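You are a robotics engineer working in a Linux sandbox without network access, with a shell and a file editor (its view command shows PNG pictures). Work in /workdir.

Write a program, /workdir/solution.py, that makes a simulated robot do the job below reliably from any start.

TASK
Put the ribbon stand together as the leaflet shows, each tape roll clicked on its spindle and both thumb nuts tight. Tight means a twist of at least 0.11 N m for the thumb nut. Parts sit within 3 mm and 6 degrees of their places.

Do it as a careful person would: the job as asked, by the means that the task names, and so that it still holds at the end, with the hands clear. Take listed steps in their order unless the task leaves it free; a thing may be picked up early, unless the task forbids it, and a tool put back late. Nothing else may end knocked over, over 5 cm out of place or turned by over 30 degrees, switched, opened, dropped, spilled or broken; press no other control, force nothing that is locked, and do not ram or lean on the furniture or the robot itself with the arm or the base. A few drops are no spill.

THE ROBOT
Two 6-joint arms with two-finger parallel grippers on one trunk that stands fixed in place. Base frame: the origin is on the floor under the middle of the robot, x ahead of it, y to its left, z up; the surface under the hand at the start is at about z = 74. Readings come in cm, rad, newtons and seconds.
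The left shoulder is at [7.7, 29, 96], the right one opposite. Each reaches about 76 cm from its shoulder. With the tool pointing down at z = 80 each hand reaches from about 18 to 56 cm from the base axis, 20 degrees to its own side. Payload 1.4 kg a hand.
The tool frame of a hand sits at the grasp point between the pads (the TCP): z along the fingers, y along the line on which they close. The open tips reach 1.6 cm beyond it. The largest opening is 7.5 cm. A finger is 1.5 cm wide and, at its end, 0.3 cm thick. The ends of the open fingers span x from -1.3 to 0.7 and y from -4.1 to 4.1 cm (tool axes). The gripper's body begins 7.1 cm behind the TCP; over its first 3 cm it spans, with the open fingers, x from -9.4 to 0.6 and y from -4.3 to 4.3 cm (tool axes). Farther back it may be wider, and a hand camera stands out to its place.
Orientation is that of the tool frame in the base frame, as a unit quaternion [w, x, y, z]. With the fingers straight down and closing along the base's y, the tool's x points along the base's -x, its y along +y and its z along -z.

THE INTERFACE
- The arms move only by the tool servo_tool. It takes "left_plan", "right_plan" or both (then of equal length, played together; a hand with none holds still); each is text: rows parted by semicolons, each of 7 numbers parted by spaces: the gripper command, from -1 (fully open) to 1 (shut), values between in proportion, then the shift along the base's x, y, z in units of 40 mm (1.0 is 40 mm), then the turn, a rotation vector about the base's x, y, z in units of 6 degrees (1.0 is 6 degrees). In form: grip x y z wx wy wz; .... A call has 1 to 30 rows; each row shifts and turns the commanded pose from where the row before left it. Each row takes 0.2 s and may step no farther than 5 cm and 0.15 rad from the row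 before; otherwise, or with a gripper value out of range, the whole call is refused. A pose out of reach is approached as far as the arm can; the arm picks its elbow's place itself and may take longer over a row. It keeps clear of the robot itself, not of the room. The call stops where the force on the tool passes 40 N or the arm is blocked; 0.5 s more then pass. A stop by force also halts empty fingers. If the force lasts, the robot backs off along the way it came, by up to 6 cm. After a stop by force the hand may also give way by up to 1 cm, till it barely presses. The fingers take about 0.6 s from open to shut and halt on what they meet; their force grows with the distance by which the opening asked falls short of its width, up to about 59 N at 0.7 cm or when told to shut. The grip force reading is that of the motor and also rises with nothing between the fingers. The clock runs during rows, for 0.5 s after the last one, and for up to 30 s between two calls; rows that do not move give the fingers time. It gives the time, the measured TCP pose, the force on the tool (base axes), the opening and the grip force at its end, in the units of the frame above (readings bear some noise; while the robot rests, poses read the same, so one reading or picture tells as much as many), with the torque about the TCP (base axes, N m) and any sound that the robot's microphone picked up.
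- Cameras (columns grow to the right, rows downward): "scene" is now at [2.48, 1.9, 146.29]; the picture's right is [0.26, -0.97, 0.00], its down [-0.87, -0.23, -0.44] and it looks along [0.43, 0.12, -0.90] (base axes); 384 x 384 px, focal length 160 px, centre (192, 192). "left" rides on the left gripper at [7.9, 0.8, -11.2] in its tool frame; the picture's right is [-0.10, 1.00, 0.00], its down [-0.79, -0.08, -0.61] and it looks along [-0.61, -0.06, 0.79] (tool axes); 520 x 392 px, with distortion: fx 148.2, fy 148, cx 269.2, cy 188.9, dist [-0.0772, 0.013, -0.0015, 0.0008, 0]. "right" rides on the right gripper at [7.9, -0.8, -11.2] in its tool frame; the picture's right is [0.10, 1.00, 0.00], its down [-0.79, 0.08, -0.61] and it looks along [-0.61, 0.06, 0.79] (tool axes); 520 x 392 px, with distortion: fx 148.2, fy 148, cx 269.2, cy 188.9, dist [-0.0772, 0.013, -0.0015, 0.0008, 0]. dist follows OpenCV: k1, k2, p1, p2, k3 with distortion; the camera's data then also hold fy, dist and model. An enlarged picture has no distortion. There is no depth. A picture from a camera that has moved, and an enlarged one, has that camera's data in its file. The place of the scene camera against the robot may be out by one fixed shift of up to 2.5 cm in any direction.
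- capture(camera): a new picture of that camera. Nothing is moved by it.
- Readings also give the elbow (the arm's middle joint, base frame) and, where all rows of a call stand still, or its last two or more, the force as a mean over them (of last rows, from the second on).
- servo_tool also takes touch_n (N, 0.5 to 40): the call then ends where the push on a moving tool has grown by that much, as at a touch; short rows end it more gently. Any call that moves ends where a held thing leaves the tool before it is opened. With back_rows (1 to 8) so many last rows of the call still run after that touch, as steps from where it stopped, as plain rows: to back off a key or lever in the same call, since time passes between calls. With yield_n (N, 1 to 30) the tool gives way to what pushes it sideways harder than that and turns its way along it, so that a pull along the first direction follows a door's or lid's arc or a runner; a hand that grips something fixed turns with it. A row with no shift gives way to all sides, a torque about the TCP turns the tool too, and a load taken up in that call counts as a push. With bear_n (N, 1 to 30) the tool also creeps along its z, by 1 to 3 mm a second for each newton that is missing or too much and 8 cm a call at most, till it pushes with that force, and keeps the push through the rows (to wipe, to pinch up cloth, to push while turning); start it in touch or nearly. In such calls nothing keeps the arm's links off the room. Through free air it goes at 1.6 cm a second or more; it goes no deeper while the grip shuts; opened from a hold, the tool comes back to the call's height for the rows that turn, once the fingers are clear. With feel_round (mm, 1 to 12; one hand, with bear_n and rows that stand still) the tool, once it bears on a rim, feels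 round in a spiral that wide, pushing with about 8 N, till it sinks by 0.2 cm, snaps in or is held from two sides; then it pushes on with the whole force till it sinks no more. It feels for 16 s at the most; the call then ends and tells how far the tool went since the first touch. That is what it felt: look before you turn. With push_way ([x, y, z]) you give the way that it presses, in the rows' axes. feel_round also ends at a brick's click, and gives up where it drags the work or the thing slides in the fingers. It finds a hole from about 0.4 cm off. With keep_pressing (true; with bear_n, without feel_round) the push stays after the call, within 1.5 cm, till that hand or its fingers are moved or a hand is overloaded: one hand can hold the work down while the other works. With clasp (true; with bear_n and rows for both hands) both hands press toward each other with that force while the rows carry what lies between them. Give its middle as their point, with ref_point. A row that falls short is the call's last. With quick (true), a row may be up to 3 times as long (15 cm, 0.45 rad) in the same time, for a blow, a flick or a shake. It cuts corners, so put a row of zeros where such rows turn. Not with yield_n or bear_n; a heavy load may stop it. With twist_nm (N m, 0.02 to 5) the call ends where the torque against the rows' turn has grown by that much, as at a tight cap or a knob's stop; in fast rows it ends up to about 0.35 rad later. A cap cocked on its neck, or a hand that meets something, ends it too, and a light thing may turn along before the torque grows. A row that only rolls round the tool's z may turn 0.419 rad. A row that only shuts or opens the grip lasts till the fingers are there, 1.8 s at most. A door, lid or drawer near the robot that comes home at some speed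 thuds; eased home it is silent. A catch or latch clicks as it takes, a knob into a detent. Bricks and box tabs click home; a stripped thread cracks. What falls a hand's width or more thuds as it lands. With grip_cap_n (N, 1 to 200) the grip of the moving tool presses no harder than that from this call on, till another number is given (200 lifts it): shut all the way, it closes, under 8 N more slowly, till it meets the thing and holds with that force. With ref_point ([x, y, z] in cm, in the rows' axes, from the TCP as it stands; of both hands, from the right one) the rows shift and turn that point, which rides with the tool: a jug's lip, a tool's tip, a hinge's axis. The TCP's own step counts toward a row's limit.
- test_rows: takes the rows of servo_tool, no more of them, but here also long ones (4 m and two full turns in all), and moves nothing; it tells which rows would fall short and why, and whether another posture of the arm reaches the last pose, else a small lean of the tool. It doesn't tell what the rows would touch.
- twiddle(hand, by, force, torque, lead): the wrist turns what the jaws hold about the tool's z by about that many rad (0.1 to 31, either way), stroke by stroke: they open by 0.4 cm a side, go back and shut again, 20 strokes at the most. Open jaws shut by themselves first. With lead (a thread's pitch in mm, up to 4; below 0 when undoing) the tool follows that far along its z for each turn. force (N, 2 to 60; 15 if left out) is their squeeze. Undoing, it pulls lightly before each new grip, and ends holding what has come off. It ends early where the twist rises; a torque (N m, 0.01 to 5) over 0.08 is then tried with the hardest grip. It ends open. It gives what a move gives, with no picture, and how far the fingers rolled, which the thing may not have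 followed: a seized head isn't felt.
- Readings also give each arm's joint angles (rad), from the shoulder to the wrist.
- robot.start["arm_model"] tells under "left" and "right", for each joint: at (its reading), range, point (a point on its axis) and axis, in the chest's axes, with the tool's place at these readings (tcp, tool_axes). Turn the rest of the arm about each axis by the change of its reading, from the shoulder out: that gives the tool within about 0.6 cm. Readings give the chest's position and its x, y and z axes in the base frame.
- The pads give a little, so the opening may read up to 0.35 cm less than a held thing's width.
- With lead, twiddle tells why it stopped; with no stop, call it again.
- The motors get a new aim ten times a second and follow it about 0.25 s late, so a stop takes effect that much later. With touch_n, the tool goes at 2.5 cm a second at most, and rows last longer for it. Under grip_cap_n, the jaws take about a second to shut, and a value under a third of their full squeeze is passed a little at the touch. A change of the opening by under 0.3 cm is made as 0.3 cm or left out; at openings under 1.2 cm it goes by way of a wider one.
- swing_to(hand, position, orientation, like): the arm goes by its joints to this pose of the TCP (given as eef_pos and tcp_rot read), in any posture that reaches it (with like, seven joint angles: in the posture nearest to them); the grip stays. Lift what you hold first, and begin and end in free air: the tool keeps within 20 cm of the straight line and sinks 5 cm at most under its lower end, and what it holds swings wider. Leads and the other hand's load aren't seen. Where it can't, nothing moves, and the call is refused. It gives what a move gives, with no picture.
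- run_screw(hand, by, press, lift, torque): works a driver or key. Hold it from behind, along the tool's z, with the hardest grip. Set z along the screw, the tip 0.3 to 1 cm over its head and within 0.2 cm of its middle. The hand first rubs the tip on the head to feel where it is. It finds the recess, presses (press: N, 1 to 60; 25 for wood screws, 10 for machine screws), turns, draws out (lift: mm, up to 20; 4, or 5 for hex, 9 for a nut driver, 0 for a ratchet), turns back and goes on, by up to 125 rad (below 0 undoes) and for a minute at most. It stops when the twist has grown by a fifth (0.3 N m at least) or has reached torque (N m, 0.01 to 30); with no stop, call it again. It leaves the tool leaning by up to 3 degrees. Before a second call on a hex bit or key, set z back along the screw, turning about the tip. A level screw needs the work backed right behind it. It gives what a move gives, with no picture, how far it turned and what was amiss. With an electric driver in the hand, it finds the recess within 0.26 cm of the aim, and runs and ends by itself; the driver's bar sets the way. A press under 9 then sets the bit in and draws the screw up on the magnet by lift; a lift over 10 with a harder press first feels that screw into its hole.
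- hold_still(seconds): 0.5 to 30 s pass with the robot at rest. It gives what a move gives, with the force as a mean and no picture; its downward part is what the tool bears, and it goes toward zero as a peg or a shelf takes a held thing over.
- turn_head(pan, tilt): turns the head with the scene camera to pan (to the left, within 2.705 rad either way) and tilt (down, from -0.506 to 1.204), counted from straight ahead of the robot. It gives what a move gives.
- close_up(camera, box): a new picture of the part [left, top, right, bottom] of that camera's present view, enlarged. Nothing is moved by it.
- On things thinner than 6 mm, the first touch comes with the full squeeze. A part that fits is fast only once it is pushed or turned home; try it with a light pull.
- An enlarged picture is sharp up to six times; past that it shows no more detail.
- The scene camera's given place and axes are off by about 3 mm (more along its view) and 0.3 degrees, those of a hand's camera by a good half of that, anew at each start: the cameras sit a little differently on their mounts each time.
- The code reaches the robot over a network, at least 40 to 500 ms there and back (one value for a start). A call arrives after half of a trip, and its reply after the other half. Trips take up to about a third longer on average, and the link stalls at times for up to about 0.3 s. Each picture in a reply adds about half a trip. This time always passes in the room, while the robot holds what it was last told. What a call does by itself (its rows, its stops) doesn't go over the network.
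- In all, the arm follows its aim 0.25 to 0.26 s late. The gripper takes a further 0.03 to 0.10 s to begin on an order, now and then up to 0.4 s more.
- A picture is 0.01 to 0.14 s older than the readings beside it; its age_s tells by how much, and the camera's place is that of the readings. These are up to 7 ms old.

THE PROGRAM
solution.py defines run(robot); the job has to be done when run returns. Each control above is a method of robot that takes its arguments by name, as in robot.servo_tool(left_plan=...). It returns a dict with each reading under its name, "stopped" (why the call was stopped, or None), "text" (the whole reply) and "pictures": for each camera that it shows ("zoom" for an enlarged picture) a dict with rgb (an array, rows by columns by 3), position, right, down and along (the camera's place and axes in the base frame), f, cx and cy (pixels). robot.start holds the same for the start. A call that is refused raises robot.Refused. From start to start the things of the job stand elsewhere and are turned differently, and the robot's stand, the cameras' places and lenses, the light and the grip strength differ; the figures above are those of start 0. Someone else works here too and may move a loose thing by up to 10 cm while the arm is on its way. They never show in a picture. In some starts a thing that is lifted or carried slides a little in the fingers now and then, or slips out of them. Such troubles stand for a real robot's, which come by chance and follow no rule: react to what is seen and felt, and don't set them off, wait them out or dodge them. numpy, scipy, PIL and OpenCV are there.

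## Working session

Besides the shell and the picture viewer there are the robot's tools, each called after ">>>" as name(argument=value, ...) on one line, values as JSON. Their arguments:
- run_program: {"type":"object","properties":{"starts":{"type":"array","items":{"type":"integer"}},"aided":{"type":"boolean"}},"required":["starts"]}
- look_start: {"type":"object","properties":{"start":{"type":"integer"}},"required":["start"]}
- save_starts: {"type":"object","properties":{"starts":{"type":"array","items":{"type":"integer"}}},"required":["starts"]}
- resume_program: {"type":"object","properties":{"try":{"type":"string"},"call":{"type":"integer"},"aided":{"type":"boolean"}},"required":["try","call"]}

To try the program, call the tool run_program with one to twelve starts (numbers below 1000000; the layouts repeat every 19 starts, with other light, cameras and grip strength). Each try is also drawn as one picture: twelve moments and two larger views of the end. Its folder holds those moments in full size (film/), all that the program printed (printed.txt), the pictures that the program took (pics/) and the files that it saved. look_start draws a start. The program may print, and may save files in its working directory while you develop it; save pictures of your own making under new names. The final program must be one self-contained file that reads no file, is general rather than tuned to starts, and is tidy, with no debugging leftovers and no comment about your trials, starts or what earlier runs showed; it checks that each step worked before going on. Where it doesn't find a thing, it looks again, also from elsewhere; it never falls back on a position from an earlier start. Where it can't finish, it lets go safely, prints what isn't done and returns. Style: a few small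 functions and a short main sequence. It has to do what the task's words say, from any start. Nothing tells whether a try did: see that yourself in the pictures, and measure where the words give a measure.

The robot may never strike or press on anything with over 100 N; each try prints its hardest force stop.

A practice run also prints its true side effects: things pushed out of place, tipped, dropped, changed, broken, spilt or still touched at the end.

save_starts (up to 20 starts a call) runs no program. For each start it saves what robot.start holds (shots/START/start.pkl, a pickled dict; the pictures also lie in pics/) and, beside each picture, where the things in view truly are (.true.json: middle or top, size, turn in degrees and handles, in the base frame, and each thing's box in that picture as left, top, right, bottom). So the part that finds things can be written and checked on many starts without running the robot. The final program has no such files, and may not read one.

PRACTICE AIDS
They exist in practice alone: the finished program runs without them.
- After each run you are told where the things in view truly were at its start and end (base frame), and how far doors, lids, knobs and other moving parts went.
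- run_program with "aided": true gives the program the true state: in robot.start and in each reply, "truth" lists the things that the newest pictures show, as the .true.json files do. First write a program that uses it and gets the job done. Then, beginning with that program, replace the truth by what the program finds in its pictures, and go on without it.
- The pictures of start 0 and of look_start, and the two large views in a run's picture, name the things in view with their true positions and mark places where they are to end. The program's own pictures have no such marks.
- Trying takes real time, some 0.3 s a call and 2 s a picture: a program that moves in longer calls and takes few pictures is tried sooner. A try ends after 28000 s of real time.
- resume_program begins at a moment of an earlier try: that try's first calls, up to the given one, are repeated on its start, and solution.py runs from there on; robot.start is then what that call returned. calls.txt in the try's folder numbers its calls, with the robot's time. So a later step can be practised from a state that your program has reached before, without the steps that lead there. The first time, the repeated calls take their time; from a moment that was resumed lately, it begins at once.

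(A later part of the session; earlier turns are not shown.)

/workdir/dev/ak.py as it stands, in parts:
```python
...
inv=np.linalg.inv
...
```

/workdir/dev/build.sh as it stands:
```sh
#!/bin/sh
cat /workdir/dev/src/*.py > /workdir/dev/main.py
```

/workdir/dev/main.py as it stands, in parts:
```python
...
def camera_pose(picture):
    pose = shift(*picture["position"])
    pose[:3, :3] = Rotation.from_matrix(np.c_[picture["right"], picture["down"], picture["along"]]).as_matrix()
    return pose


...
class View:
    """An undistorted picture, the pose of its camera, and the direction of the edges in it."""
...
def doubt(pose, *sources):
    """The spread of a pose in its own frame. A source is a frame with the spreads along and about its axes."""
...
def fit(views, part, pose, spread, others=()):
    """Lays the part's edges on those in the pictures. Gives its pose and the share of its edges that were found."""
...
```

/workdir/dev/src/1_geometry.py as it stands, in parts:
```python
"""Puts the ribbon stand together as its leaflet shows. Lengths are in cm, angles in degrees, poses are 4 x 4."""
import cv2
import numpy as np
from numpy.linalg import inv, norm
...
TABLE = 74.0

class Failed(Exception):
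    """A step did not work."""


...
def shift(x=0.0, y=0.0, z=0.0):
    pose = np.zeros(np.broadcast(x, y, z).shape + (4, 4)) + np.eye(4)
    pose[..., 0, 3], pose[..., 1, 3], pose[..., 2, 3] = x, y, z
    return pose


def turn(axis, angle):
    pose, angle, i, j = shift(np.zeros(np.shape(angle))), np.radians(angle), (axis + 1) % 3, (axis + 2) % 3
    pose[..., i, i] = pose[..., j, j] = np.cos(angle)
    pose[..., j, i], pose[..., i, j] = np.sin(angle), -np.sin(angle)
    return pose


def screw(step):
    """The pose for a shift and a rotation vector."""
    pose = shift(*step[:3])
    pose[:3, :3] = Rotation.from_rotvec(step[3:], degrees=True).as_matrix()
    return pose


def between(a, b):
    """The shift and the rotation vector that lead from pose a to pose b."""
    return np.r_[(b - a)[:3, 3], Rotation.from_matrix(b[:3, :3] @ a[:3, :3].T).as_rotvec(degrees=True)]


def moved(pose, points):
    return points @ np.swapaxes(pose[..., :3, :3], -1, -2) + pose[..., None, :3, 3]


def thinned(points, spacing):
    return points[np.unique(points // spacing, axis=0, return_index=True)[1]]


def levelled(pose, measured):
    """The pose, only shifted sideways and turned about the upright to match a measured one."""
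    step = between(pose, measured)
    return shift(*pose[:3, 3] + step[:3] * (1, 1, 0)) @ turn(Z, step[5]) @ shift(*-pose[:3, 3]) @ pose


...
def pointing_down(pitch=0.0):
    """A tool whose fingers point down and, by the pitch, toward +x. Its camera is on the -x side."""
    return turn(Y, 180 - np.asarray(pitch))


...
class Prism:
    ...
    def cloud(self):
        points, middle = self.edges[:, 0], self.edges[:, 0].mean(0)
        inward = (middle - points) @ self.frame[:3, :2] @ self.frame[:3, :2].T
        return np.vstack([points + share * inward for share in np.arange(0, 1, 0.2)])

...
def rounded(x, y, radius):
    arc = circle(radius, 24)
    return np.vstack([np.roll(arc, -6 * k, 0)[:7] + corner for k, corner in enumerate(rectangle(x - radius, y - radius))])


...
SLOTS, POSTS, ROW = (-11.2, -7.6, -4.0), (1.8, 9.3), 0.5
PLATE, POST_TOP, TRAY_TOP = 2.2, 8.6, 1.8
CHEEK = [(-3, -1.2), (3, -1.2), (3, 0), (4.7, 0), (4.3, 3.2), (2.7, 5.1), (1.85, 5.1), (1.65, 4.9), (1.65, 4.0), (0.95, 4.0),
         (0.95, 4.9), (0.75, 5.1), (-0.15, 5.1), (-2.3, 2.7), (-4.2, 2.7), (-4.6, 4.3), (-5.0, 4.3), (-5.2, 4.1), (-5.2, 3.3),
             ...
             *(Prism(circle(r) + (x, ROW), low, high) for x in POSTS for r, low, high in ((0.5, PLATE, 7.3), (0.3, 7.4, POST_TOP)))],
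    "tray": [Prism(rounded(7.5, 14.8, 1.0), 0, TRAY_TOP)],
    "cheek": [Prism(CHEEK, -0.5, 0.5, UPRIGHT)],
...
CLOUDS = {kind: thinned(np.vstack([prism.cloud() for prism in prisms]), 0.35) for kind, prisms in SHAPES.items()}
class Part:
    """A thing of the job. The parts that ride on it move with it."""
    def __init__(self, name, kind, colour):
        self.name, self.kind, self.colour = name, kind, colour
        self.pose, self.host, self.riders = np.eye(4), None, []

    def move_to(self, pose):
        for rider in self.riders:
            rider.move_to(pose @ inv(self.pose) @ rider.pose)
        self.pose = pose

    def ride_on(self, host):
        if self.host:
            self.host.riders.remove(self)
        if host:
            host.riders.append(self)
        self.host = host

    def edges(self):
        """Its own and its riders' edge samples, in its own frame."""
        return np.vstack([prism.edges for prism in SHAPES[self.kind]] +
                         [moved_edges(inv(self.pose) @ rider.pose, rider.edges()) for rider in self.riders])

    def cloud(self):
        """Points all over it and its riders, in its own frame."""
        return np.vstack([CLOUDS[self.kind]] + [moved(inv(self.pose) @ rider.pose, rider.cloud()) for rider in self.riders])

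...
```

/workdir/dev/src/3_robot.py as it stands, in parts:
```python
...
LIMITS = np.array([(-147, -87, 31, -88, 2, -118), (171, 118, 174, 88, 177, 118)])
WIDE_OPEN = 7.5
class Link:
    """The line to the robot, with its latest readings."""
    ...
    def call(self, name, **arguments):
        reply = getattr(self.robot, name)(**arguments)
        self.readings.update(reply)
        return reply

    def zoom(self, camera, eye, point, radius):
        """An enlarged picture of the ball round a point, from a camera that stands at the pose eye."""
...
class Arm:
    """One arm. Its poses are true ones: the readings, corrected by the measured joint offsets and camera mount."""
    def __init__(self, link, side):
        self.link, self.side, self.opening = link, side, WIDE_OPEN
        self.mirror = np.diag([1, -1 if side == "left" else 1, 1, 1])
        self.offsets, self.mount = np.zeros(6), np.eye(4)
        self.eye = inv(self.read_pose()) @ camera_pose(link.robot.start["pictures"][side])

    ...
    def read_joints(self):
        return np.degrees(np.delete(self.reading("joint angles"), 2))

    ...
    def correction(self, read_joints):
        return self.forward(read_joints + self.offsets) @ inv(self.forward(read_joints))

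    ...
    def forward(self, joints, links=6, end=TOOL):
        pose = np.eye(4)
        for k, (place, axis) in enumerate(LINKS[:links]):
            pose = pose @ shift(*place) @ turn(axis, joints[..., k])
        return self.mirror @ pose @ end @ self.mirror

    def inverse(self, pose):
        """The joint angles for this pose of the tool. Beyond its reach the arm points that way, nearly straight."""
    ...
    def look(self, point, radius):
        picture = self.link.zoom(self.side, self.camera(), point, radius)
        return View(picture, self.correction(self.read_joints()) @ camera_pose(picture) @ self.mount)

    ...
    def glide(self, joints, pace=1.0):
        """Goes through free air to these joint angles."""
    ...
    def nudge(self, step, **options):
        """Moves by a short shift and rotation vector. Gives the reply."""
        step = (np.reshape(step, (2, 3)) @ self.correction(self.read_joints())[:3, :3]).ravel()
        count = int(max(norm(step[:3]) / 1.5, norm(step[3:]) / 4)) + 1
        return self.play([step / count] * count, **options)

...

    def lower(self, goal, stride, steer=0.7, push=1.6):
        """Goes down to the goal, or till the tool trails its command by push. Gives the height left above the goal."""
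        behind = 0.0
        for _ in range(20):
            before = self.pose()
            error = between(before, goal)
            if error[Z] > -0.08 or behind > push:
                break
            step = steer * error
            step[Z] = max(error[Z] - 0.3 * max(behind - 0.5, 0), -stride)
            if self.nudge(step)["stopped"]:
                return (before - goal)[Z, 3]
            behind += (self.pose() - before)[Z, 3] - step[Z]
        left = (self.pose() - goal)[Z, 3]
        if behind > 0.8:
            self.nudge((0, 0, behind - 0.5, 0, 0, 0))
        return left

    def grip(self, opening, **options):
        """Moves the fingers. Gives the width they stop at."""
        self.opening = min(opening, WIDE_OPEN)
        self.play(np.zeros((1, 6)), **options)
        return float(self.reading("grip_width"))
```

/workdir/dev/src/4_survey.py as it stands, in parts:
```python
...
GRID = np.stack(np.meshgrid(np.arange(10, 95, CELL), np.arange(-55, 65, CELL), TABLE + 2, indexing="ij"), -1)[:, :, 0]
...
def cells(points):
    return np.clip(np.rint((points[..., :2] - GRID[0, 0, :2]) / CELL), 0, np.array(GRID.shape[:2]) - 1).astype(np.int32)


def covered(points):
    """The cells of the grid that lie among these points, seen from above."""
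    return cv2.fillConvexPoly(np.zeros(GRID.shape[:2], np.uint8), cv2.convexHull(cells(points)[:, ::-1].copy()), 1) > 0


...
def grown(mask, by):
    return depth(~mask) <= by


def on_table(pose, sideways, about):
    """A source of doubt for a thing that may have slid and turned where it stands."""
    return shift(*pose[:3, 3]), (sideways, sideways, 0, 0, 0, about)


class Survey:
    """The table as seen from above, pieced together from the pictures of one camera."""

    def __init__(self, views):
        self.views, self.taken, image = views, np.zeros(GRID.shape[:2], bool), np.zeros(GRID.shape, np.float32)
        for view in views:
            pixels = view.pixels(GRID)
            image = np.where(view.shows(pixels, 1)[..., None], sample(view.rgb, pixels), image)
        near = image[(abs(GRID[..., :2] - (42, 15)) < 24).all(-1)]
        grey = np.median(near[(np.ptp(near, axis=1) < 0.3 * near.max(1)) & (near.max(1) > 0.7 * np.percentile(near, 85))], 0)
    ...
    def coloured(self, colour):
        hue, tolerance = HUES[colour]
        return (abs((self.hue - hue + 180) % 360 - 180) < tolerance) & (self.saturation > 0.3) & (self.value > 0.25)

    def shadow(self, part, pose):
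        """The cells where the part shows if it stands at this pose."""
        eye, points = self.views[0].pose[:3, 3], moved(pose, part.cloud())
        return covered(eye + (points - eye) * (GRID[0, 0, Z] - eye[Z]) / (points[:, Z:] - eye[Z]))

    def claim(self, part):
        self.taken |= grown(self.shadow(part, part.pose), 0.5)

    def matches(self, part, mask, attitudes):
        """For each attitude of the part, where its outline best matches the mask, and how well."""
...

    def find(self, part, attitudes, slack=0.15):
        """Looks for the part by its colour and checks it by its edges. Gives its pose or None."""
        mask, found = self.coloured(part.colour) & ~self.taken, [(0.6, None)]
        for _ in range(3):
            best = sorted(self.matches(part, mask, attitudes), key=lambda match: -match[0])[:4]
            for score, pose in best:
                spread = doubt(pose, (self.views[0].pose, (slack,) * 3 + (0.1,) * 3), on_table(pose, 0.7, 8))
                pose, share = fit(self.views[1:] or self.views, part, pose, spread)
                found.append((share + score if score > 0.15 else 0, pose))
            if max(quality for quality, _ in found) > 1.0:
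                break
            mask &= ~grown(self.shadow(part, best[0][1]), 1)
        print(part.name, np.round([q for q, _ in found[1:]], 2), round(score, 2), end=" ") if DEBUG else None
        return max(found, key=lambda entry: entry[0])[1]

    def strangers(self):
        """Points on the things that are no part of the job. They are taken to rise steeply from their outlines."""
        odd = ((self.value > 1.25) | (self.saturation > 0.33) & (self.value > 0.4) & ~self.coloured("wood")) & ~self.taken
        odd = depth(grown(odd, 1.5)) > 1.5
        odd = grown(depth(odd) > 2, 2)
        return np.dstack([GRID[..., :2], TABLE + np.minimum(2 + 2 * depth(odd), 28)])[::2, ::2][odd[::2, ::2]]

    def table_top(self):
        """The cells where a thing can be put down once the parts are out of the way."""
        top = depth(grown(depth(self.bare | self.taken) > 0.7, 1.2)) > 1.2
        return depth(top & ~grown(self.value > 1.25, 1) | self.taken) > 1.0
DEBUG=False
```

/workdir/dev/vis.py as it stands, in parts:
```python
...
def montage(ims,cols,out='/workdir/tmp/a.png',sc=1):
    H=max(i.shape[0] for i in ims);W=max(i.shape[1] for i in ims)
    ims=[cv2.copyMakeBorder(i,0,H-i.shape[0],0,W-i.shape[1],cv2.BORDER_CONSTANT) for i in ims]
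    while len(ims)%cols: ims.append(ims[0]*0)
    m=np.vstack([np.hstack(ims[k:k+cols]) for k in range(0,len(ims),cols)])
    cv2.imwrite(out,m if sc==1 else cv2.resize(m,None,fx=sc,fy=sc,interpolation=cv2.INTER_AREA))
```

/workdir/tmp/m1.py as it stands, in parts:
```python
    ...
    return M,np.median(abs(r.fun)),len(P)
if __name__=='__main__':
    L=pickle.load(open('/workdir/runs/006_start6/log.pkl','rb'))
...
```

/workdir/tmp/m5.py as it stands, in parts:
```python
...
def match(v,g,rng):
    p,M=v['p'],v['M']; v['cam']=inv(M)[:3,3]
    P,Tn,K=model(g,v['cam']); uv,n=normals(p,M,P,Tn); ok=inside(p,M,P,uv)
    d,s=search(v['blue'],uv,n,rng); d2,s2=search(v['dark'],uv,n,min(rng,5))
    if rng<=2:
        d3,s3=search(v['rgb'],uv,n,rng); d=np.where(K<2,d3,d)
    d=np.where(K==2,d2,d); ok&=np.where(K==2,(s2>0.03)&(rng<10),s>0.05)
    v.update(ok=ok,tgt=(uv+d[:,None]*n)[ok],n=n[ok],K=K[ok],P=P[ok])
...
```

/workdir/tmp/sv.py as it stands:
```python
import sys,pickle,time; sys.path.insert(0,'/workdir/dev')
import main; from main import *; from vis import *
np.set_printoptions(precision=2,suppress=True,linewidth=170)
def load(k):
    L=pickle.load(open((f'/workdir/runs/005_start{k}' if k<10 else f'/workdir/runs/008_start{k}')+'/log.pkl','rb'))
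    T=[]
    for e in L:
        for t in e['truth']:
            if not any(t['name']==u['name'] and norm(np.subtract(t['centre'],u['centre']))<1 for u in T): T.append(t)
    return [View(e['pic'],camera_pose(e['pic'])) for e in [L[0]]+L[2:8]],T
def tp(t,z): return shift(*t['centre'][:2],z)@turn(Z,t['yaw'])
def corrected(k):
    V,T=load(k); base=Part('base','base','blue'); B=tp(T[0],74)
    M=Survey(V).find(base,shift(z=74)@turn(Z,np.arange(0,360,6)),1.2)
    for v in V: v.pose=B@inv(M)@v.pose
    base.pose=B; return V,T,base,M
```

```bash
cd /workdir; python3 - <<'E'
p='dev/src/1_geometry.py'; s=open(p).read()
s=s.replace('rounded(7.5, 14.8, 1.0)','rounded(7.8, 14.8, 1.0)').replace('import cv2\n','from collections import namedtuple\n\nimport cv2\n')
s=s.replace('(1.65, 4.0), (0.95, 4.0),','(1.65, 3.65), (0.95, 3.65),')
s=s.replace('''class Failed(Exception):
    """A step did not work."""
''','''class Failed(Exception):
    """A step did not work."""
''')
s=s.replace("self.pose, self.host, self.riders = np.eye(4), None, []","self.pose, self.found, self.host, self.riders = np.eye(4), False, None, []")
open(p,'w').write(s)
p='dev/src/3_robot.py'; s=open(p).read()
s=s.replace("self.offsets, self.mount = np.zeros(6), np.eye(4)","self.offsets, self.mount, self.load, self.hold = np.zeros(6), np.eye(4), None, np.eye(4)")
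a=s.index('    def lower(');b=s.index('    def grip(')
s=s[:a]+'''    def lower(self, goal, stride, tolerance=np.inf, steer=0.7, push=1.6):
        """Goes down to the goal, or till the tool trails its command by push. Gives the height left above the goal."""
        behind, waits = 0.0, 0
        for _ in range(24):
            before = self.pose()
            error = between(before, goal)
            if error[Z] > -0.08 or behind > push:
                break
            waits = waits + 1 if waits < 3 and norm(error[:2]) > tolerance else 0
            step = steer * error
            step[Z] = -0.05 if waits else max(error[Z] - 0.5 * max(behind - 0.5, 0), -stride)
            if self.nudge(step)["stopped"]:
                return -error[Z]
            behind += (self.pose() - before)[Z, 3] - step[Z]
        left = (self.pose() - goal)[Z, 3]
        if behind > 0.8:
            self.nudge((0, 0, behind - 0.5, 0, 0, 0))
        return left

'''+s[b:]
open(p,'w').write(s)
p='dev/src/4_survey.py'; s=open(p).read()
a=s.index('    def find(');b=s.index('    def strangers(')
s=s[:a]+'''    def check(self, part, pose, slack=0.15):
        """Fits the part near this pose. Gives its pose and the share of its edges that were found."""
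        spread = doubt(pose, (self.views[0].pose, (slack,) * 3 + (0.1,) * 3), on_table(part, pose, 0.7, 8))
        measured, share = fit(self.views[1:] or self.views, part, pose, spread)
        return levelled(pose, measured), share

    def find(self, part, attitudes, slack=0.15):
        """Looks for the part by its colour and checks it by its edges. Gives its pose or None."""
        mask, found = self.coloured(part.colour) & ~self.taken, [(0.6, None)]
        for _ in range(3):
            best = sorted(self.matches(part, mask, attitudes), key=lambda match: -match[0])[:4]
            for score, pose in best:
                pose, share = self.check(part, pose, slack)
                found.append((share + score if score > 0.15 else 0, pose))
            if max(quality for quality, _ in found) > 1.0:
                break
            mask &= ~grown(self.shadow(part, best[0][1]), 1)
        self.quality = np.round([q for q, _ in found[1:]], 2), round(float(score), 2)  #DEV
        return max(found, key=lambda entry: entry[0])[1]

'''+s[b:]
s=s.replace('DEBUG=False\n','')
s=s.replace('''def on_table(pose, sideways, about):
    """A source of doubt for a thing that may have slid and turned where it stands."""
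    return shift(*pose[:3, 3]), (sideways, sideways, 0, 0, 0, about)''','''def on_table(part, pose, sideways, about):
    """A source of doubt for a part that may have slid and turned where it stands."""
    if part.kind in ("roll", "reel", "spindle", "spool", "ring", "nut") and abs(pose[Z, Z]) > 0.9:
        about = 15 if part.kind == "nut" else 0
    return shift(*pose[:3, 3]), (sideways, sideways, 0, 0, 0, about)''')
open(p,'w').write(s)
E
cat > dev/src/5_plan.py <<'E'


# ---------------------------------------------------------------- choosing grips and ways

Handling = namedtuple("Handling", "width grips turns rests")
Place = namedtuple("Place", "host pose entry")
PITCHES = (0, 10, 20, 30, 38, 45, -12, -24)
ROUND, ONE_WAY = turn(Z, np.arange(0, 360, 15)), np.eye(4)[None]
HOVER = 4.0


def grips(points, yaws=(0,), pitches=PITCHES):
    """Poses of the tool in a part's frame that have the middle of the pads at these points."""
    return np.array([shift(*point) @ turn(Z, yaw) @ pointing_down(pitch) @ shift(-0.1, 0, -1.0)
                     for point in points for yaw in yaws for pitch in pitches])


HANDLING = {
    "base": Handling(1.0, grips([(POSTS[0], ROW, 4.6)], (90, -90), PITCHES[:5]), ONE_WAY, [np.eye(4)]),
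    "tray": Handling(0.0, None, ONE_WAY, [np.eye(4)]),
    "cheek": Handling(1.0, grips([(0.3, 0, 2.5)], (0, 180)), ONE_WAY, [shift(z=1.2)]),
    "bar": Handling(0.6, grips([(-1.8, 0, 2.4), (1.8, 0, 2.4)]), ROUND[::12], [np.eye(4)]),
    "roll": Handling(5.8, grips([(0, 0, 1.15)]), ROUND, [np.eye(4)]),
    "reel": Handling(5.8, grips([(0, 0, 0.95)], pitches=(45, 50, 65, 78, 90, 102, 115, -60, -70, -80, -90, -102, -115)), ROUND,
                     [shift(z=2.9) @ turn(Y, 90) @ shift(z=-0.95)]),
    "spool": Handling(5.7, grips([(0, 0, 1.3)]), ROUND, [np.eye(4)]),
    "ring": Handling(4.0, grips([(0, 0, 0.75)]), ROUND, [np.eye(4)]),
    "nut": Handling(2.9, grips([(0, 0, 1.05)]), ROUND, [np.eye(4)]),
}


def opening_for(part):
    return min(HANDLING[part.kind].width + 1.8, WIDE_OPEN)


def hand_balls(arm, opening):
    """Balls that cover the fingers, the gripper's body and the camera: their middles in the tool frame, and radii."""
    balls = [(x, y, -8.6, 2.2) for x in (-7.6, -4.4, -1.2) for y in (-2.7, 0, 2.7)]
    balls += [(-4.4, 0, -13, 3.3), (4, 0, -12.5, 1.2), (8.1, arm.eye[Y, 3], -11.4, 1.8)]
    for share in (0, 0.05, 0.11, 0.18, 0.26, 0.36, 0.48, 0.62, 0.8, 1):
        z, radius = 1.4 - 8 * share, 0.2 + share
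        balls += [(x, side * (opening / 2 + radius), z, radius) for side in (-1, 1)
                  for x in (0.7 - radius, 1.06 * z - 2.2 + 1.4 * radius)]
    return np.array(balls)


def room(arm, joints, balls, obstacles, floor=TABLE):
    """How far the hand and the wrist stay from the obstacles and the floor at these joint angles."""
    wrist = moved(arm.forward(joints, 4, shift(z=7.4)), np.array([(0, 0, 0), (-6.5, 0, 0), (0, 0, -7.4)]))
    points = np.concatenate([moved(arm.forward(joints), balls[:, :3]), wrist], -2)
    distances = np.minimum(obstacles.query(points, distance_upper_bound=7)[0], points[..., Z] - floor)
    return (distances - np.r_[balls[:, 3], 4.0, 4.5, 4.5]).min(-1)


def reach(arm, tools):
    """From 0 for poses of the tool at or beyond a joint's limit to 1 for those well within all."""
    joints = arm.inverse(tools)
    return np.sqrt(np.clip((np.minimum(joints - LIMITS[0], LIMITS[1] - joints).min(-1) - 2) / 14, 0, 1))


def rate(arm, part, tools, lift, obstacles=None):
    """From 0 to 1, how well the arm can hold the part with the tool at these poses, and lift it from there."""
    ratings = np.where(tools[..., Z, Z] < -0.6, 1 - 1.5 * (1 + tools[..., Z, Z]), 0)
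    for height in (0, lift):
        ratings[ratings > 0] *= np.sqrt(reach(arm, shift(z=height) @ tools[ratings > 0]))
    if obstacles:
        joints = arm.inverse(shift(z=0.4) @ tools[ratings > 0])
        ratings[ratings > 0] *= np.sqrt(np.clip(room(arm, joints, hand_balls(arm, opening_for(part)), obstacles) - 0.25, 0, 1.2) / 1.2)
    return ratings


def rate_grips(cell, part, poses, lift, obstacles=None, usable=True):
    """The rating for each pose of the part, each arm and each usable grip, at the best of the part's like turns."""
    _, all_grips, turns, _ = HANDLING[part.kind]
    ratings = np.zeros((len(poses), 2, len(all_grips)))
    for k, (arm, some) in enumerate(zip(cell.arms, np.broadcast_to(usable, ratings.shape[1:]))):
        tools = poses[:, None, None] @ turns[:, None] @ all_grips[some]
        ratings[:, k, some] = rate(arm, part, tools, lift, obstacles).max(1)
    return ratings


def best_turn(cell, arm, part, pose, grip, lift):
    """Of the poses that are the same as this one for the part, the one that suits this grip best."""
    poses = pose @ HANDLING[part.kind].turns
    ratings = rate(arm, part, poses @ grip, lift, cell.obstacles(part))
    if ratings.max() == 0:
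        raise Failed(f"the {arm.side} hand can't get there with the {part.name}")
    return poses[np.argmax(cell.varied(ratings))]


def spots(cell, part, count, keep_out=False):
    """Some poses in which the part could stand on the table, clear of all else."""
    free = cell.table & ~grown(cell.footprints(part) | keep_out, 1.5) & (GRID[..., X] > 22) & (abs(GRID[..., Y] - 5) < 45)
    poses = shift(*cell.random.choice(GRID[free], 8 * count)[:, :2].T, TABLE) @ \
        turn(Z, cell.random.uniform(0, 360, 8 * count)) @ HANDLING[part.kind].rests[0]
    inside = free[tuple(np.moveaxis(cells(moved(poses, thinned(part.cloud(), 1.5))), -1, 0))].all(1)
    return poses[inside][:count]


def route(cell, part, goal, entry, keep_out=None):
    """Chooses an arm and a grip, and a spot for a change of grip if no one grip serves from here to the goal."""
    obstacles, spot = cell.obstacles(part), None
    here = cell.varied(rate_grips(cell, part, part.pose[None], 3, obstacles)[0])
    there = rate_grips(cell, part, goal[None], entry + 1, obstacles)[0]
    ratings = here * there
    if ratings.max() < 0.06 or keep_out is not None:
        poses = spots(cell, part, 400, False if keep_out is None else keep_out)
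        first = here * rate_grips(cell, part, poses, 3, obstacles, here > 0.5 * here.max())
        order = np.argsort(-first.max((1, 2)))[:150]
        poses, first = poses[order], first[order]
        second = (there * rate_grips(cell, part, poses, 3, obstacles, there > 0.5 * there.max())).max((1, 2))
        worth = first.max((1, 2)) * (second + 0.001)
        if len(poses) and (keep_out is not None or 0.15 * worth.max() > ratings.max()):
            spot, ratings = poses[worth.argmax()], first[worth.argmax()]
    if ratings.max() == 0:
        raise Failed(f"no hand can get at the {part.name}")
    arm, grip = np.unravel_index(ratings.argmax(), ratings.shape)
    cell.note = here.max(), there.max(), ratings.max(), None if spot is None else second[worth.argmax()]  #DEV
    return cell.arms[arm], HANDLING[part.kind].grips[grip], spot


def travel(cell, arm, goal):
    """Takes the tool to the goal: up as far as needed, across, and down."""
    for other in cell.arms:
        if other is not arm:
            park(cell, other)
    cross(cell, arm, goal)


def park(cell, arm):
    goal = shift(22, 50 if arm.side == "left" else -50, 100) @ pointing_down()
    if norm(between(arm.pose(), goal)[:3]) > 5:
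        cross(cell, arm, goal)


def cross(cell, arm, goal):
    balls, obstacles, ways = hand_balls(arm, arm.opening if not arm.load else opening_for(arm.load)), cell.obstacles(arm.load), []
    if arm.load:
        balls = np.vstack([balls, [(*point, 0.3) for point in moved(arm.hold, thinned(arm.load.cloud(), 1.2))]])
    for level in np.arange(TABLE + 6, TABLE + 30, 1.5):
        ends = [arm.inverse(shift(z=max(level - pose[Z, 3], 0)) @ pose) for pose in (arm.pose(), goal)]
        ways.append((min(room(arm, np.linspace(*ends, 40), balls, obstacles, TABLE + 1.5).min(), 1.6) - 0.02 * level, ends))
    for joints in (*max(ways, key=lambda way: way[0])[1], arm.inverse(goal)):
        if abs(joints - arm.joints()).max() > 1.5:
            arm.glide(joints)
E
cat > dev/src/6_cell.py <<'E'


# ---------------------------------------------------------------- what the robot knows of the table

ROBOT_PLATE = np.mgrid[4:16.1:1.0, -60:60:0.7, 79.3:85.4:1.0].reshape(3, -1).T
ANY_HEADING = shift(z=TABLE) @ turn(Z, np.arange(0, 360, 8))


class Cell:
    """The arms, the parts of the job, and the room that they have."""

    def __init__(self, robot):
        self.link, self.random, self.variety = Link(robot), np.random.default_rng(0), 0.0
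        self.arms = [Arm(self.link, side) for side in ("left", "right")]
        self.head_error, self.fixed, self.table = np.eye(4), ROBOT_PLATE, None
        self.base, self.tray = Part("base", "base", "blue"), Part("tray", "tray", "wood")
        self.cheeks = self.in_tray("cheek", "yellow", [shift(x, 8.25, TRAY_TOP) @ turn(Z, 90) for x in (-5.3, -1.1, 3.1)])
        self.bar, = self.in_tray("bar", "black", [shift(-0.1, -1.25, 1.0)])
        self.spindles = self.in_tray("spindle", "white", [shift(x, -6.05, TRAY_TOP) for x in (-4.15, 3.35)])
        self.rings = self.in_tray("ring", "black", [shift(x, -12.05, 2.6) for x in (-4.15, 3.35)])
        self.rolls = [Part(f"{colour} roll", "roll", colour) for colour in ("red", "green")]
        self.spools = [Part(f"{name} spool", "spool", name.replace("gold", "yellow")) for name in ("pink", "gold", "purple", "teal")]
        self.nuts = [Part(f"nut {number}", "nut", "red") for number in (1, 2)]

    def in_tray(self, kind, colour, poses):
        parts = [Part(f"{kind} {number + 1}", kind, colour) for number in range(len(poses))]
        for part, pose in zip(parts, poses):
            part.pose = pose
            part.ride_on(self.tray)
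        return parts

    def on_table(self):
        """The parts that ride on no other."""
        parts = [self.base, self.tray, *self.rolls, *self.spools, *self.nuts, *self.cheeks, self.bar, *self.rings]
        return [part for part in parts if not part.host]

    def clouds(self, but):
        parts = [part for top in self.on_table() if top.found for part in (top, *top.riders)]
        return [moved(part.pose, CLOUDS[part.kind]) for part in parts if part is not but]

    def obstacles(self, but):
        return cKDTree(np.vstack([self.fixed, *self.clouds(but)]))

    def footprints(self, but):
        return np.any([covered(cloud) for cloud in self.clouds(but)], 0)

    def varied(self, ratings):
        """The ratings, jumbled after a failure so that the next try goes another way."""
        return ratings * self.random.uniform(1 - self.variety, 1, ratings.shape)

    def survey(self):
        for arm in self.arms:
            park(self, arm)
        whole = self.link.call("capture", camera="scene")["pictures"]["scene"]
        tiles = [self.link.zoom("scene", camera_pose(whole), (x, y, TABLE), 19) for x in (30, 60) for y in (-20, 8, 36)]
        return Survey([View(picture, self.head_error @ camera_pose(picture)) for picture in (whole, *tiles)])


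def viewpoints(cell, arm, count):
    """Unlike postures from which the hand's camera has the base in full view."""
    low, high = (25, -25, 89, -70, -5), (55, 35, 96, 70, 35)
    x, y, z, yaw, pitch = cell.random.uniform(low, high, (4000, 5)).T
    tools = shift(x, y, z) @ turn(Z, yaw + (-30 if arm.side == "left" else 30)) @ pointing_down(pitch)
    across, down, ahead, _ = (inv(tools @ arm.eye) @ cell.base.pose[:, 3]).T
    tools = tools[(abs(across) < 0.55 * ahead) & (abs(down / ahead + 0.4) < 0.25) & (ahead < 36) & (reach(arm, tools) > 0.6)]
    tools = tools[room(arm, arm.inverse(tools), hand_balls(arm, WIDE_OPEN), cell.obstacles(None)) > 2.9]
    joints, chosen = arm.inverse(tools) * (2, 1, 1, 1, 1, 0.4), [0]
    for _ in range(count):
        chosen.append(norm(joints[:, None] - joints[chosen], axis=2).min(1).argmax())
    return [tools[k] for k in sorted(chosen[1:], key=lambda k: joints[k, 5])]


def adjust(cell, sightings):
    """Finds the base's pose and the arms' joint offsets and camera mounts that best explain the sightings of the base."""
    start = cell.base.pose

    def misses(values):
        cell.base.pose = start @ shift(*values[:2]) @ turn(Z, values[2])
        for arm, own in zip(cell.arms, values[3:].reshape(2, 12)):
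            arm.offsets, arm.mount = own[:6], screw(own[6:])
        errors = [between(cell.base.pose, arm.correction(joints) @ camera @ arm.mount @ seen) for arm, joints, camera, seen in sightings]
        return np.r_[np.ravel(np.divide(errors, np.repeat((0.12, 0.3), 3))), values / np.r_[2, 2, 2, np.tile([1.5] * 6 + [0.18] * 6, 2)]]

    return misses(least_squares(misses, np.zeros(27), loss="soft_l1").x)[:-27].reshape(-1, 6)


def calibrate(cell):
    """Measures the errors of both arms and of the head's camera by looking at the base."""
    cell.link.call("turn_head", pan=0.05, tilt=1.1)
    survey, base, sightings = cell.survey(), cell.base, []
    pose = survey.find(base, ANY_HEADING, slack=1.2)
    if pose is None:
        raise Failed("the base was not found")
    from_head, _ = fit(survey.views[1:], base, pose, doubt(pose, (survey.views[0].pose, (1.5, 1.5, 1.5, 0, 0, 0)), on_table(base, pose, 0, 1)))
    base.pose, base.found = pose, True
    survey.claim(base)
    cell.fixed = np.vstack([ROBOT_PLATE, survey.strangers()])
    for arm in cell.arms:
        for number, tool in enumerate(viewpoints(cell, arm, 5)):
            travel(cell, arm, tool)
            view, wide = arm.look(base.pose[:3, 3], 17), 1.0 if number < 2 else 0.5
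            spread = doubt(base.pose, (view.pose, wide * np.repeat((1.5, 3.0), 3)))
            measured, share = fit([view], base, base.pose, spread)
            if share > 0.5:
                sightings.append((arm, arm.read_joints(), inv(arm.correction(arm.read_joints())) @ view.pose @ inv(arm.mount),
                                  inv(view.pose) @ measured))
                errors = adjust(cell, sightings)
        if sum(sighting[0] is arm for sighting in sightings) < 3 or np.median(abs(errors)) > 1.5:
            raise Failed(f"the {arm.side} hand's views of the base don't agree")
    cell.head_error = base.pose @ inv(from_head) @ cell.head_error
    cell.note = errors  #DEV


def take_stock(cell):
    """Checks where all the parts on the table are, and looks for those that are not where they were."""
    survey, missing = cell.survey(), []
    for part in cell.on_table():
        pose, share = survey.check(part, part.pose) if part.found else (None, 0)
        part.found = share > 0.55
        if part.found:
            part.move_to(pose)
            survey.claim(part)
    for part in cell.on_table():
        if not part.found and not search(survey, part):
            missing.append(part)
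    if cell.table is None:
        cell.table, cell.fixed = survey.table_top(), np.vstack([ROBOT_PLATE, survey.strangers()])
    for x, y in [(x, y) for x in (27, 42) for y in (-5, 25)]:
        if missing:
            arm = cell.arms[0 if y > 0 else 1]
            travel(cell, arm, shift(x, y, 94) @ pointing_down(-10))
            survey = Survey([arm.look(moved(arm.pose(), np.array([[5, 0, 18]]))[0], 30)])
            for part in cell.on_table():
                if part.found:
                    survey.claim(part)
            missing = [part for part in missing if not search(survey, part)]
    return missing


def search(survey, part):
    rests = HANDLING[part.kind].rests
    flat = [len(HANDLING[part.kind].turns) > 2 and abs(rest[Z, Z]) > 0.9 for rest in rests]
    pose = survey.find(part, [heading @ rest for rest, same in zip(rests, flat) for heading in ANY_HEADING[:1 if same else None]])
    if pose is not None:
        part.move_to(pose)
        part.found = True
        survey.claim(part)
    return part.found
E
cat > tmp/t4.py <<'E'
from sv import *
import ak
class FakeRobot:
    def __init__(s,k): s.start=pickle.load(open(f'/workdir/shots/{k%19}/start.pkl','rb'))
def make(k,show=False):
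    V,T=load(k); cell=Cell(FakeRobot(k)); base=cell.base; B=tp(T[0],74); s=Survey(V)
    pose=s.find(base,ANY_HEADING,1.2); q=s.quality
    M,_=fit(V[1:],base,pose,doubt(pose,(V[0].pose,(1.5,1.5,1.5,0,0,0)),on_table(base,pose,0,1)))
    for v in V: v.pose=B@inv(M)@v.pose
    base.pose=B; base.found=True; s=Survey(V); cell.survey=lambda:s
    main.travel=lambda *a:(_ for _ in ()).throw(Failed('missing'))
    Q={}; 
    def sr(sv,p,f=main.search):
        r=f(sv,p); Q[p.name]=max(sv.quality[0]); return r
    old=main.search; main.search=sr
    try: take_stock(cell)
    except Failed as e: print('MISSING',[p.name for p in cell.on_table() if not p.found])
    main.search=old
    if show:
        err={}
        for p in cell.on_table()+cell.tray.riders:
            c=moved(p.pose,CLOUDS[p.kind]); c=(c.min(0)+c.max(0))/2; d=[norm(c[:2]-t['centre'][:2]) for t in T if p.kind in t['name']]
            if d: err[p.name]=round(min(d),1)
        print(k,q[0],between(B,M)[:3],'Q',np.array(list(Q.values())),'err',np.array(list(err.values())))
    return cell,s
if __name__=='__main__':
    ims=[];C={}
    for k in list(range(19))+[1000]:
        t=time.time(); cell,s=make(k,True); del cell.survey; C[k]=cell
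        im=np.uint8(np.dstack([s.value*110]*3).clip(0,255)); im[cell.table,1]+=50; im[s.taken,0]=255
        P=cell.fixed[len(ROBOT_PLATE):]; c=cells(P); im[c[:,0],c[:,1]]=np.c_[0*P[:,2],(P[:,2]-74)*9,0*P[:,2]+255]
        ims.append(im[::-1,::-1].copy())
    for c in C.values(): c.link.robot.start['pictures']={k:{**p,'rgb':p['rgb'][:1,:1]} for k,p in c.link.robot.start['pictures'].items()}
    pickle.dump(C,open('cells.pkl','wb')); montage(ims,4); print(time.time()-t)
E
sh dev/build.sh; cd tmp; time python3 t4.py
```

```text
0 [1.83 1.41 1.41 1.75] [ 1.04 -1.02 -0.94] Q [1.52 1.58 1.07 1.63 1.63 1.52 1.54 1.79 1.81] err [0.  0.1 0.1 0.1 0.1 0.1 0.1 6.2 0.  0.1 0.1 0.1 0.1 0.  0.1 0.1 0.1]
1 [1.56 1.89 1.88 1.41] [ 0.24  0.97 -0.8 ] Q [1.43 1.68 1.62 1.62 1.64 1.53 1.59 1.64 1.85] err [ 0.   0.1  0.1  0.2  0.3  0.2  0.2  0.2 29.8  0.1  0.1  0.2  0.2  0.2  0.1  0.2  0.2]
2 [1.89 1.67 1.64 1.76] [ 0.55  0.99 -0.24] Q [1.48 1.71 1.66 1.63 1.58 1.5  1.37 1.73 1.87] err [ 0.   0.2  0.1  0.1  0.2  0.2  0.3 13.4  0.1  0.2  0.3  0.2  0.2  0.1  0.2  0.2  0.3]
3 [1.55 1.92 1.85 1.46] [-1.32 -0.35 -0.52] Q [1.54 1.72 1.21 1.64 1.56 1.45 1.5  1.73 1.62] err [ 0.   0.1  0.1  0.1  0.1  0.   0.1 16.2  0.   0.   0.   0.   0.1  0.   0.   0.1  0.1]
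4 [1.61 1.88 1.83 1.45] [-1.06  0.61 -0.51] Q [1.56 1.72 1.68 1.57 1.51 1.48 1.47 1.57 1.74] err [ 0.   0.   0.3  0.3  0.2  0.2  0.2 12.   0.   0.1  0.   0.1  0.1  0.   0.1  0.   0.2]
5 [1.57 1.89 1.83 1.41] [ 1.43 -0.22 -0.26] Q [1.46 1.71 1.68 1.51 1.59 1.49 1.47 1.65 1.7 ] err [ 0.   0.1  0.1  0.1  0.1  0.1  0.1  0.1 22.3  0.2  0.1  0.1  0.1  0.2  0.1  0.2  0.1]
6 [1.91 1.5  1.45 1.81] [-0.32  1.09 -0.79] Q [1.51 1.62 1.55 1.61 1.62 1.55 1.51 1.62 1.74] err [ 0.   0.   0.   0.1  0.   0.1  0.1 19.3  0.1  0.   0.1  0.   0.1  0.   0.   0.   0. ]
7 [1.53 1.9  1.88 1.35] [-1.3   0.24 -0.39] Q [1.44 1.71 1.68 1.62 1.65 1.58 1.6  1.61 1.87] err [ 0.   0.1  0.1  0.1  0.1  0.   0.1 37.9  0.2  0.2  0.2  0.2  0.1  0.1  0.1  0.2  0.2]
8 [1.87 1.61 1.8  1.57] [-0.41  1.4  -1.16] Q [1.52 1.72 1.69 1.58 1.59 1.48 1.49 1.89 1.83] err [ 0.   0.   0.   0.1  0.   0.2  0.1  0.1 18.2  0.2  0.2  0.2  0.1  0.1  0.2  0.1  0.1]
9 [1.57 1.87 1.79 1.46] [-1.33 -0.   -0.82] Q [1.52 1.72 1.62 1.61 1.6  1.59 1.47 1.75 1.79] err [ 0.   0.1  0.2  0.1  0.1  0.1  0.1 27.6  0.2  0.1  0.1  0.1  0.1  0.1  0.1  0.1  0.1]
10 [1.9  1.59 1.49 1.78] [-1.   -0.55 -0.35] Q [1.53 1.73 1.67 1.62 1.65 1.63 1.61 1.7  1.77] err [ 0.   0.1  0.1  0.1  0.1  0.2  0.3  0.1 29.6  0.1  0.1  0.1  0.1  0.1  0.1  0.   0.1]
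11 [1.62 1.89 1.88 1.46] [ 0.88  0.97 -0.83] Q [1.53 1.73 1.62 1.62 1.6  1.59 1.5  1.66 1.74] err [ 0.   0.2  0.2  0.3  0.1  0.2  0.  21.1  0.1  0.1  0.1  0.1  0.2  0.1  0.1  0.1  0.2]
12 [1.59 1.86 1.83 1.43] [ 1.23 -1.14 -0.69] Q [1.55 1.59 1.66 1.63 1.6  1.53 1.63 1.78 1.67] err [ 0.   0.2  0.2  0.2  0.1  0.2  0.2 37.   0.1  0.   0.2  0.2  0.2  0.2  0.2  0.2  0.2]
13 [1.88 1.53 1.78 1.44] [-0.7  -0.95 -0.44] Q [1.49 1.68 1.52 1.62 1.65 1.61 1.6  1.86 1.68] err [ 0.   0.1  0.1  0.1  0.   0.   0.  13.7  0.1  0.1  0.1  0.1  0.1  0.   0.   0.1  0.1]
14 [1.91 1.56 1.82 1.46] [-0.61 -0.65 -0.25] Q [1.48 1.7  1.71 1.6  1.64 1.53 1.59 1.63 1.63] err [0.  0.3 0.1 0.3 0.2 0.3 0.2 0.3 0.2 0.1 0.1 0.2 0.1 0.1 0.2 0.1 0.2]
15 [1.89 1.54 1.51 1.72] [ 0.63 -0.83 -0.53] Q [1.51 1.73 1.69 1.63 1.63 1.61 1.59 1.68 1.63] err [ 0.   0.1  0.1  0.1  0.1  0.1  0.1 14.2  0.1  0.1  0.1  0.1  0.1  0.1  0.   0.1  0.1]
16 [1.58 1.85 1.51 1.79] [ 1.09 -1.5  -0.76] Q [1.45 1.52 1.41 1.61 1.62 1.59 1.55 1.58 0.61] err [0.  0.2 0.2 0.2 0.2 0.1 0.1 0.3 7.  0.2 0.3 0.3 0.3 0.2 0.3 0.2 0.3]
17 [1.93 1.58 1.47 1.81] [-1.09 -0.74 -0.06] Q [1.38 1.69 1.69 1.62 1.65 1.49 1.58 1.66 1.82] err [ 0.   0.1  0.   0.   0.1  0.1  0.1 33.8  0.   0.1  0.1  0.1  0.1  0.1  0.1  0.1  0. ]
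18 [1.54 1.9  1.85 1.41] [-0.26 -1.71 -0.45] Q [1.58 1.7  1.67 1.58 1.66 1.61 1.58 1.67 1.6 ] err [ 0.   0.1  0.1  0.2  0.2  0.2  0.2  0.1 18.5  0.   0.1  0.   0.   0.   0.1  0.   0.1]
1000 [1.58 1.86 1.84 1.42] [ 1.65  1.11 -1.11] Q [1.57 1.7  1.66 1.5  1.51 1.45 1.54 1.71 1.55] err [ 0.   0.2  0.2  0.2  0.   0.3  0.1 37.1  0.2  0.   0.1  0.1  0.2  0.2  0.2  0.2  0.2]
2.9827048778533936
real	0m59.925s
user	1m24.497s
sys	0m0.617s
```

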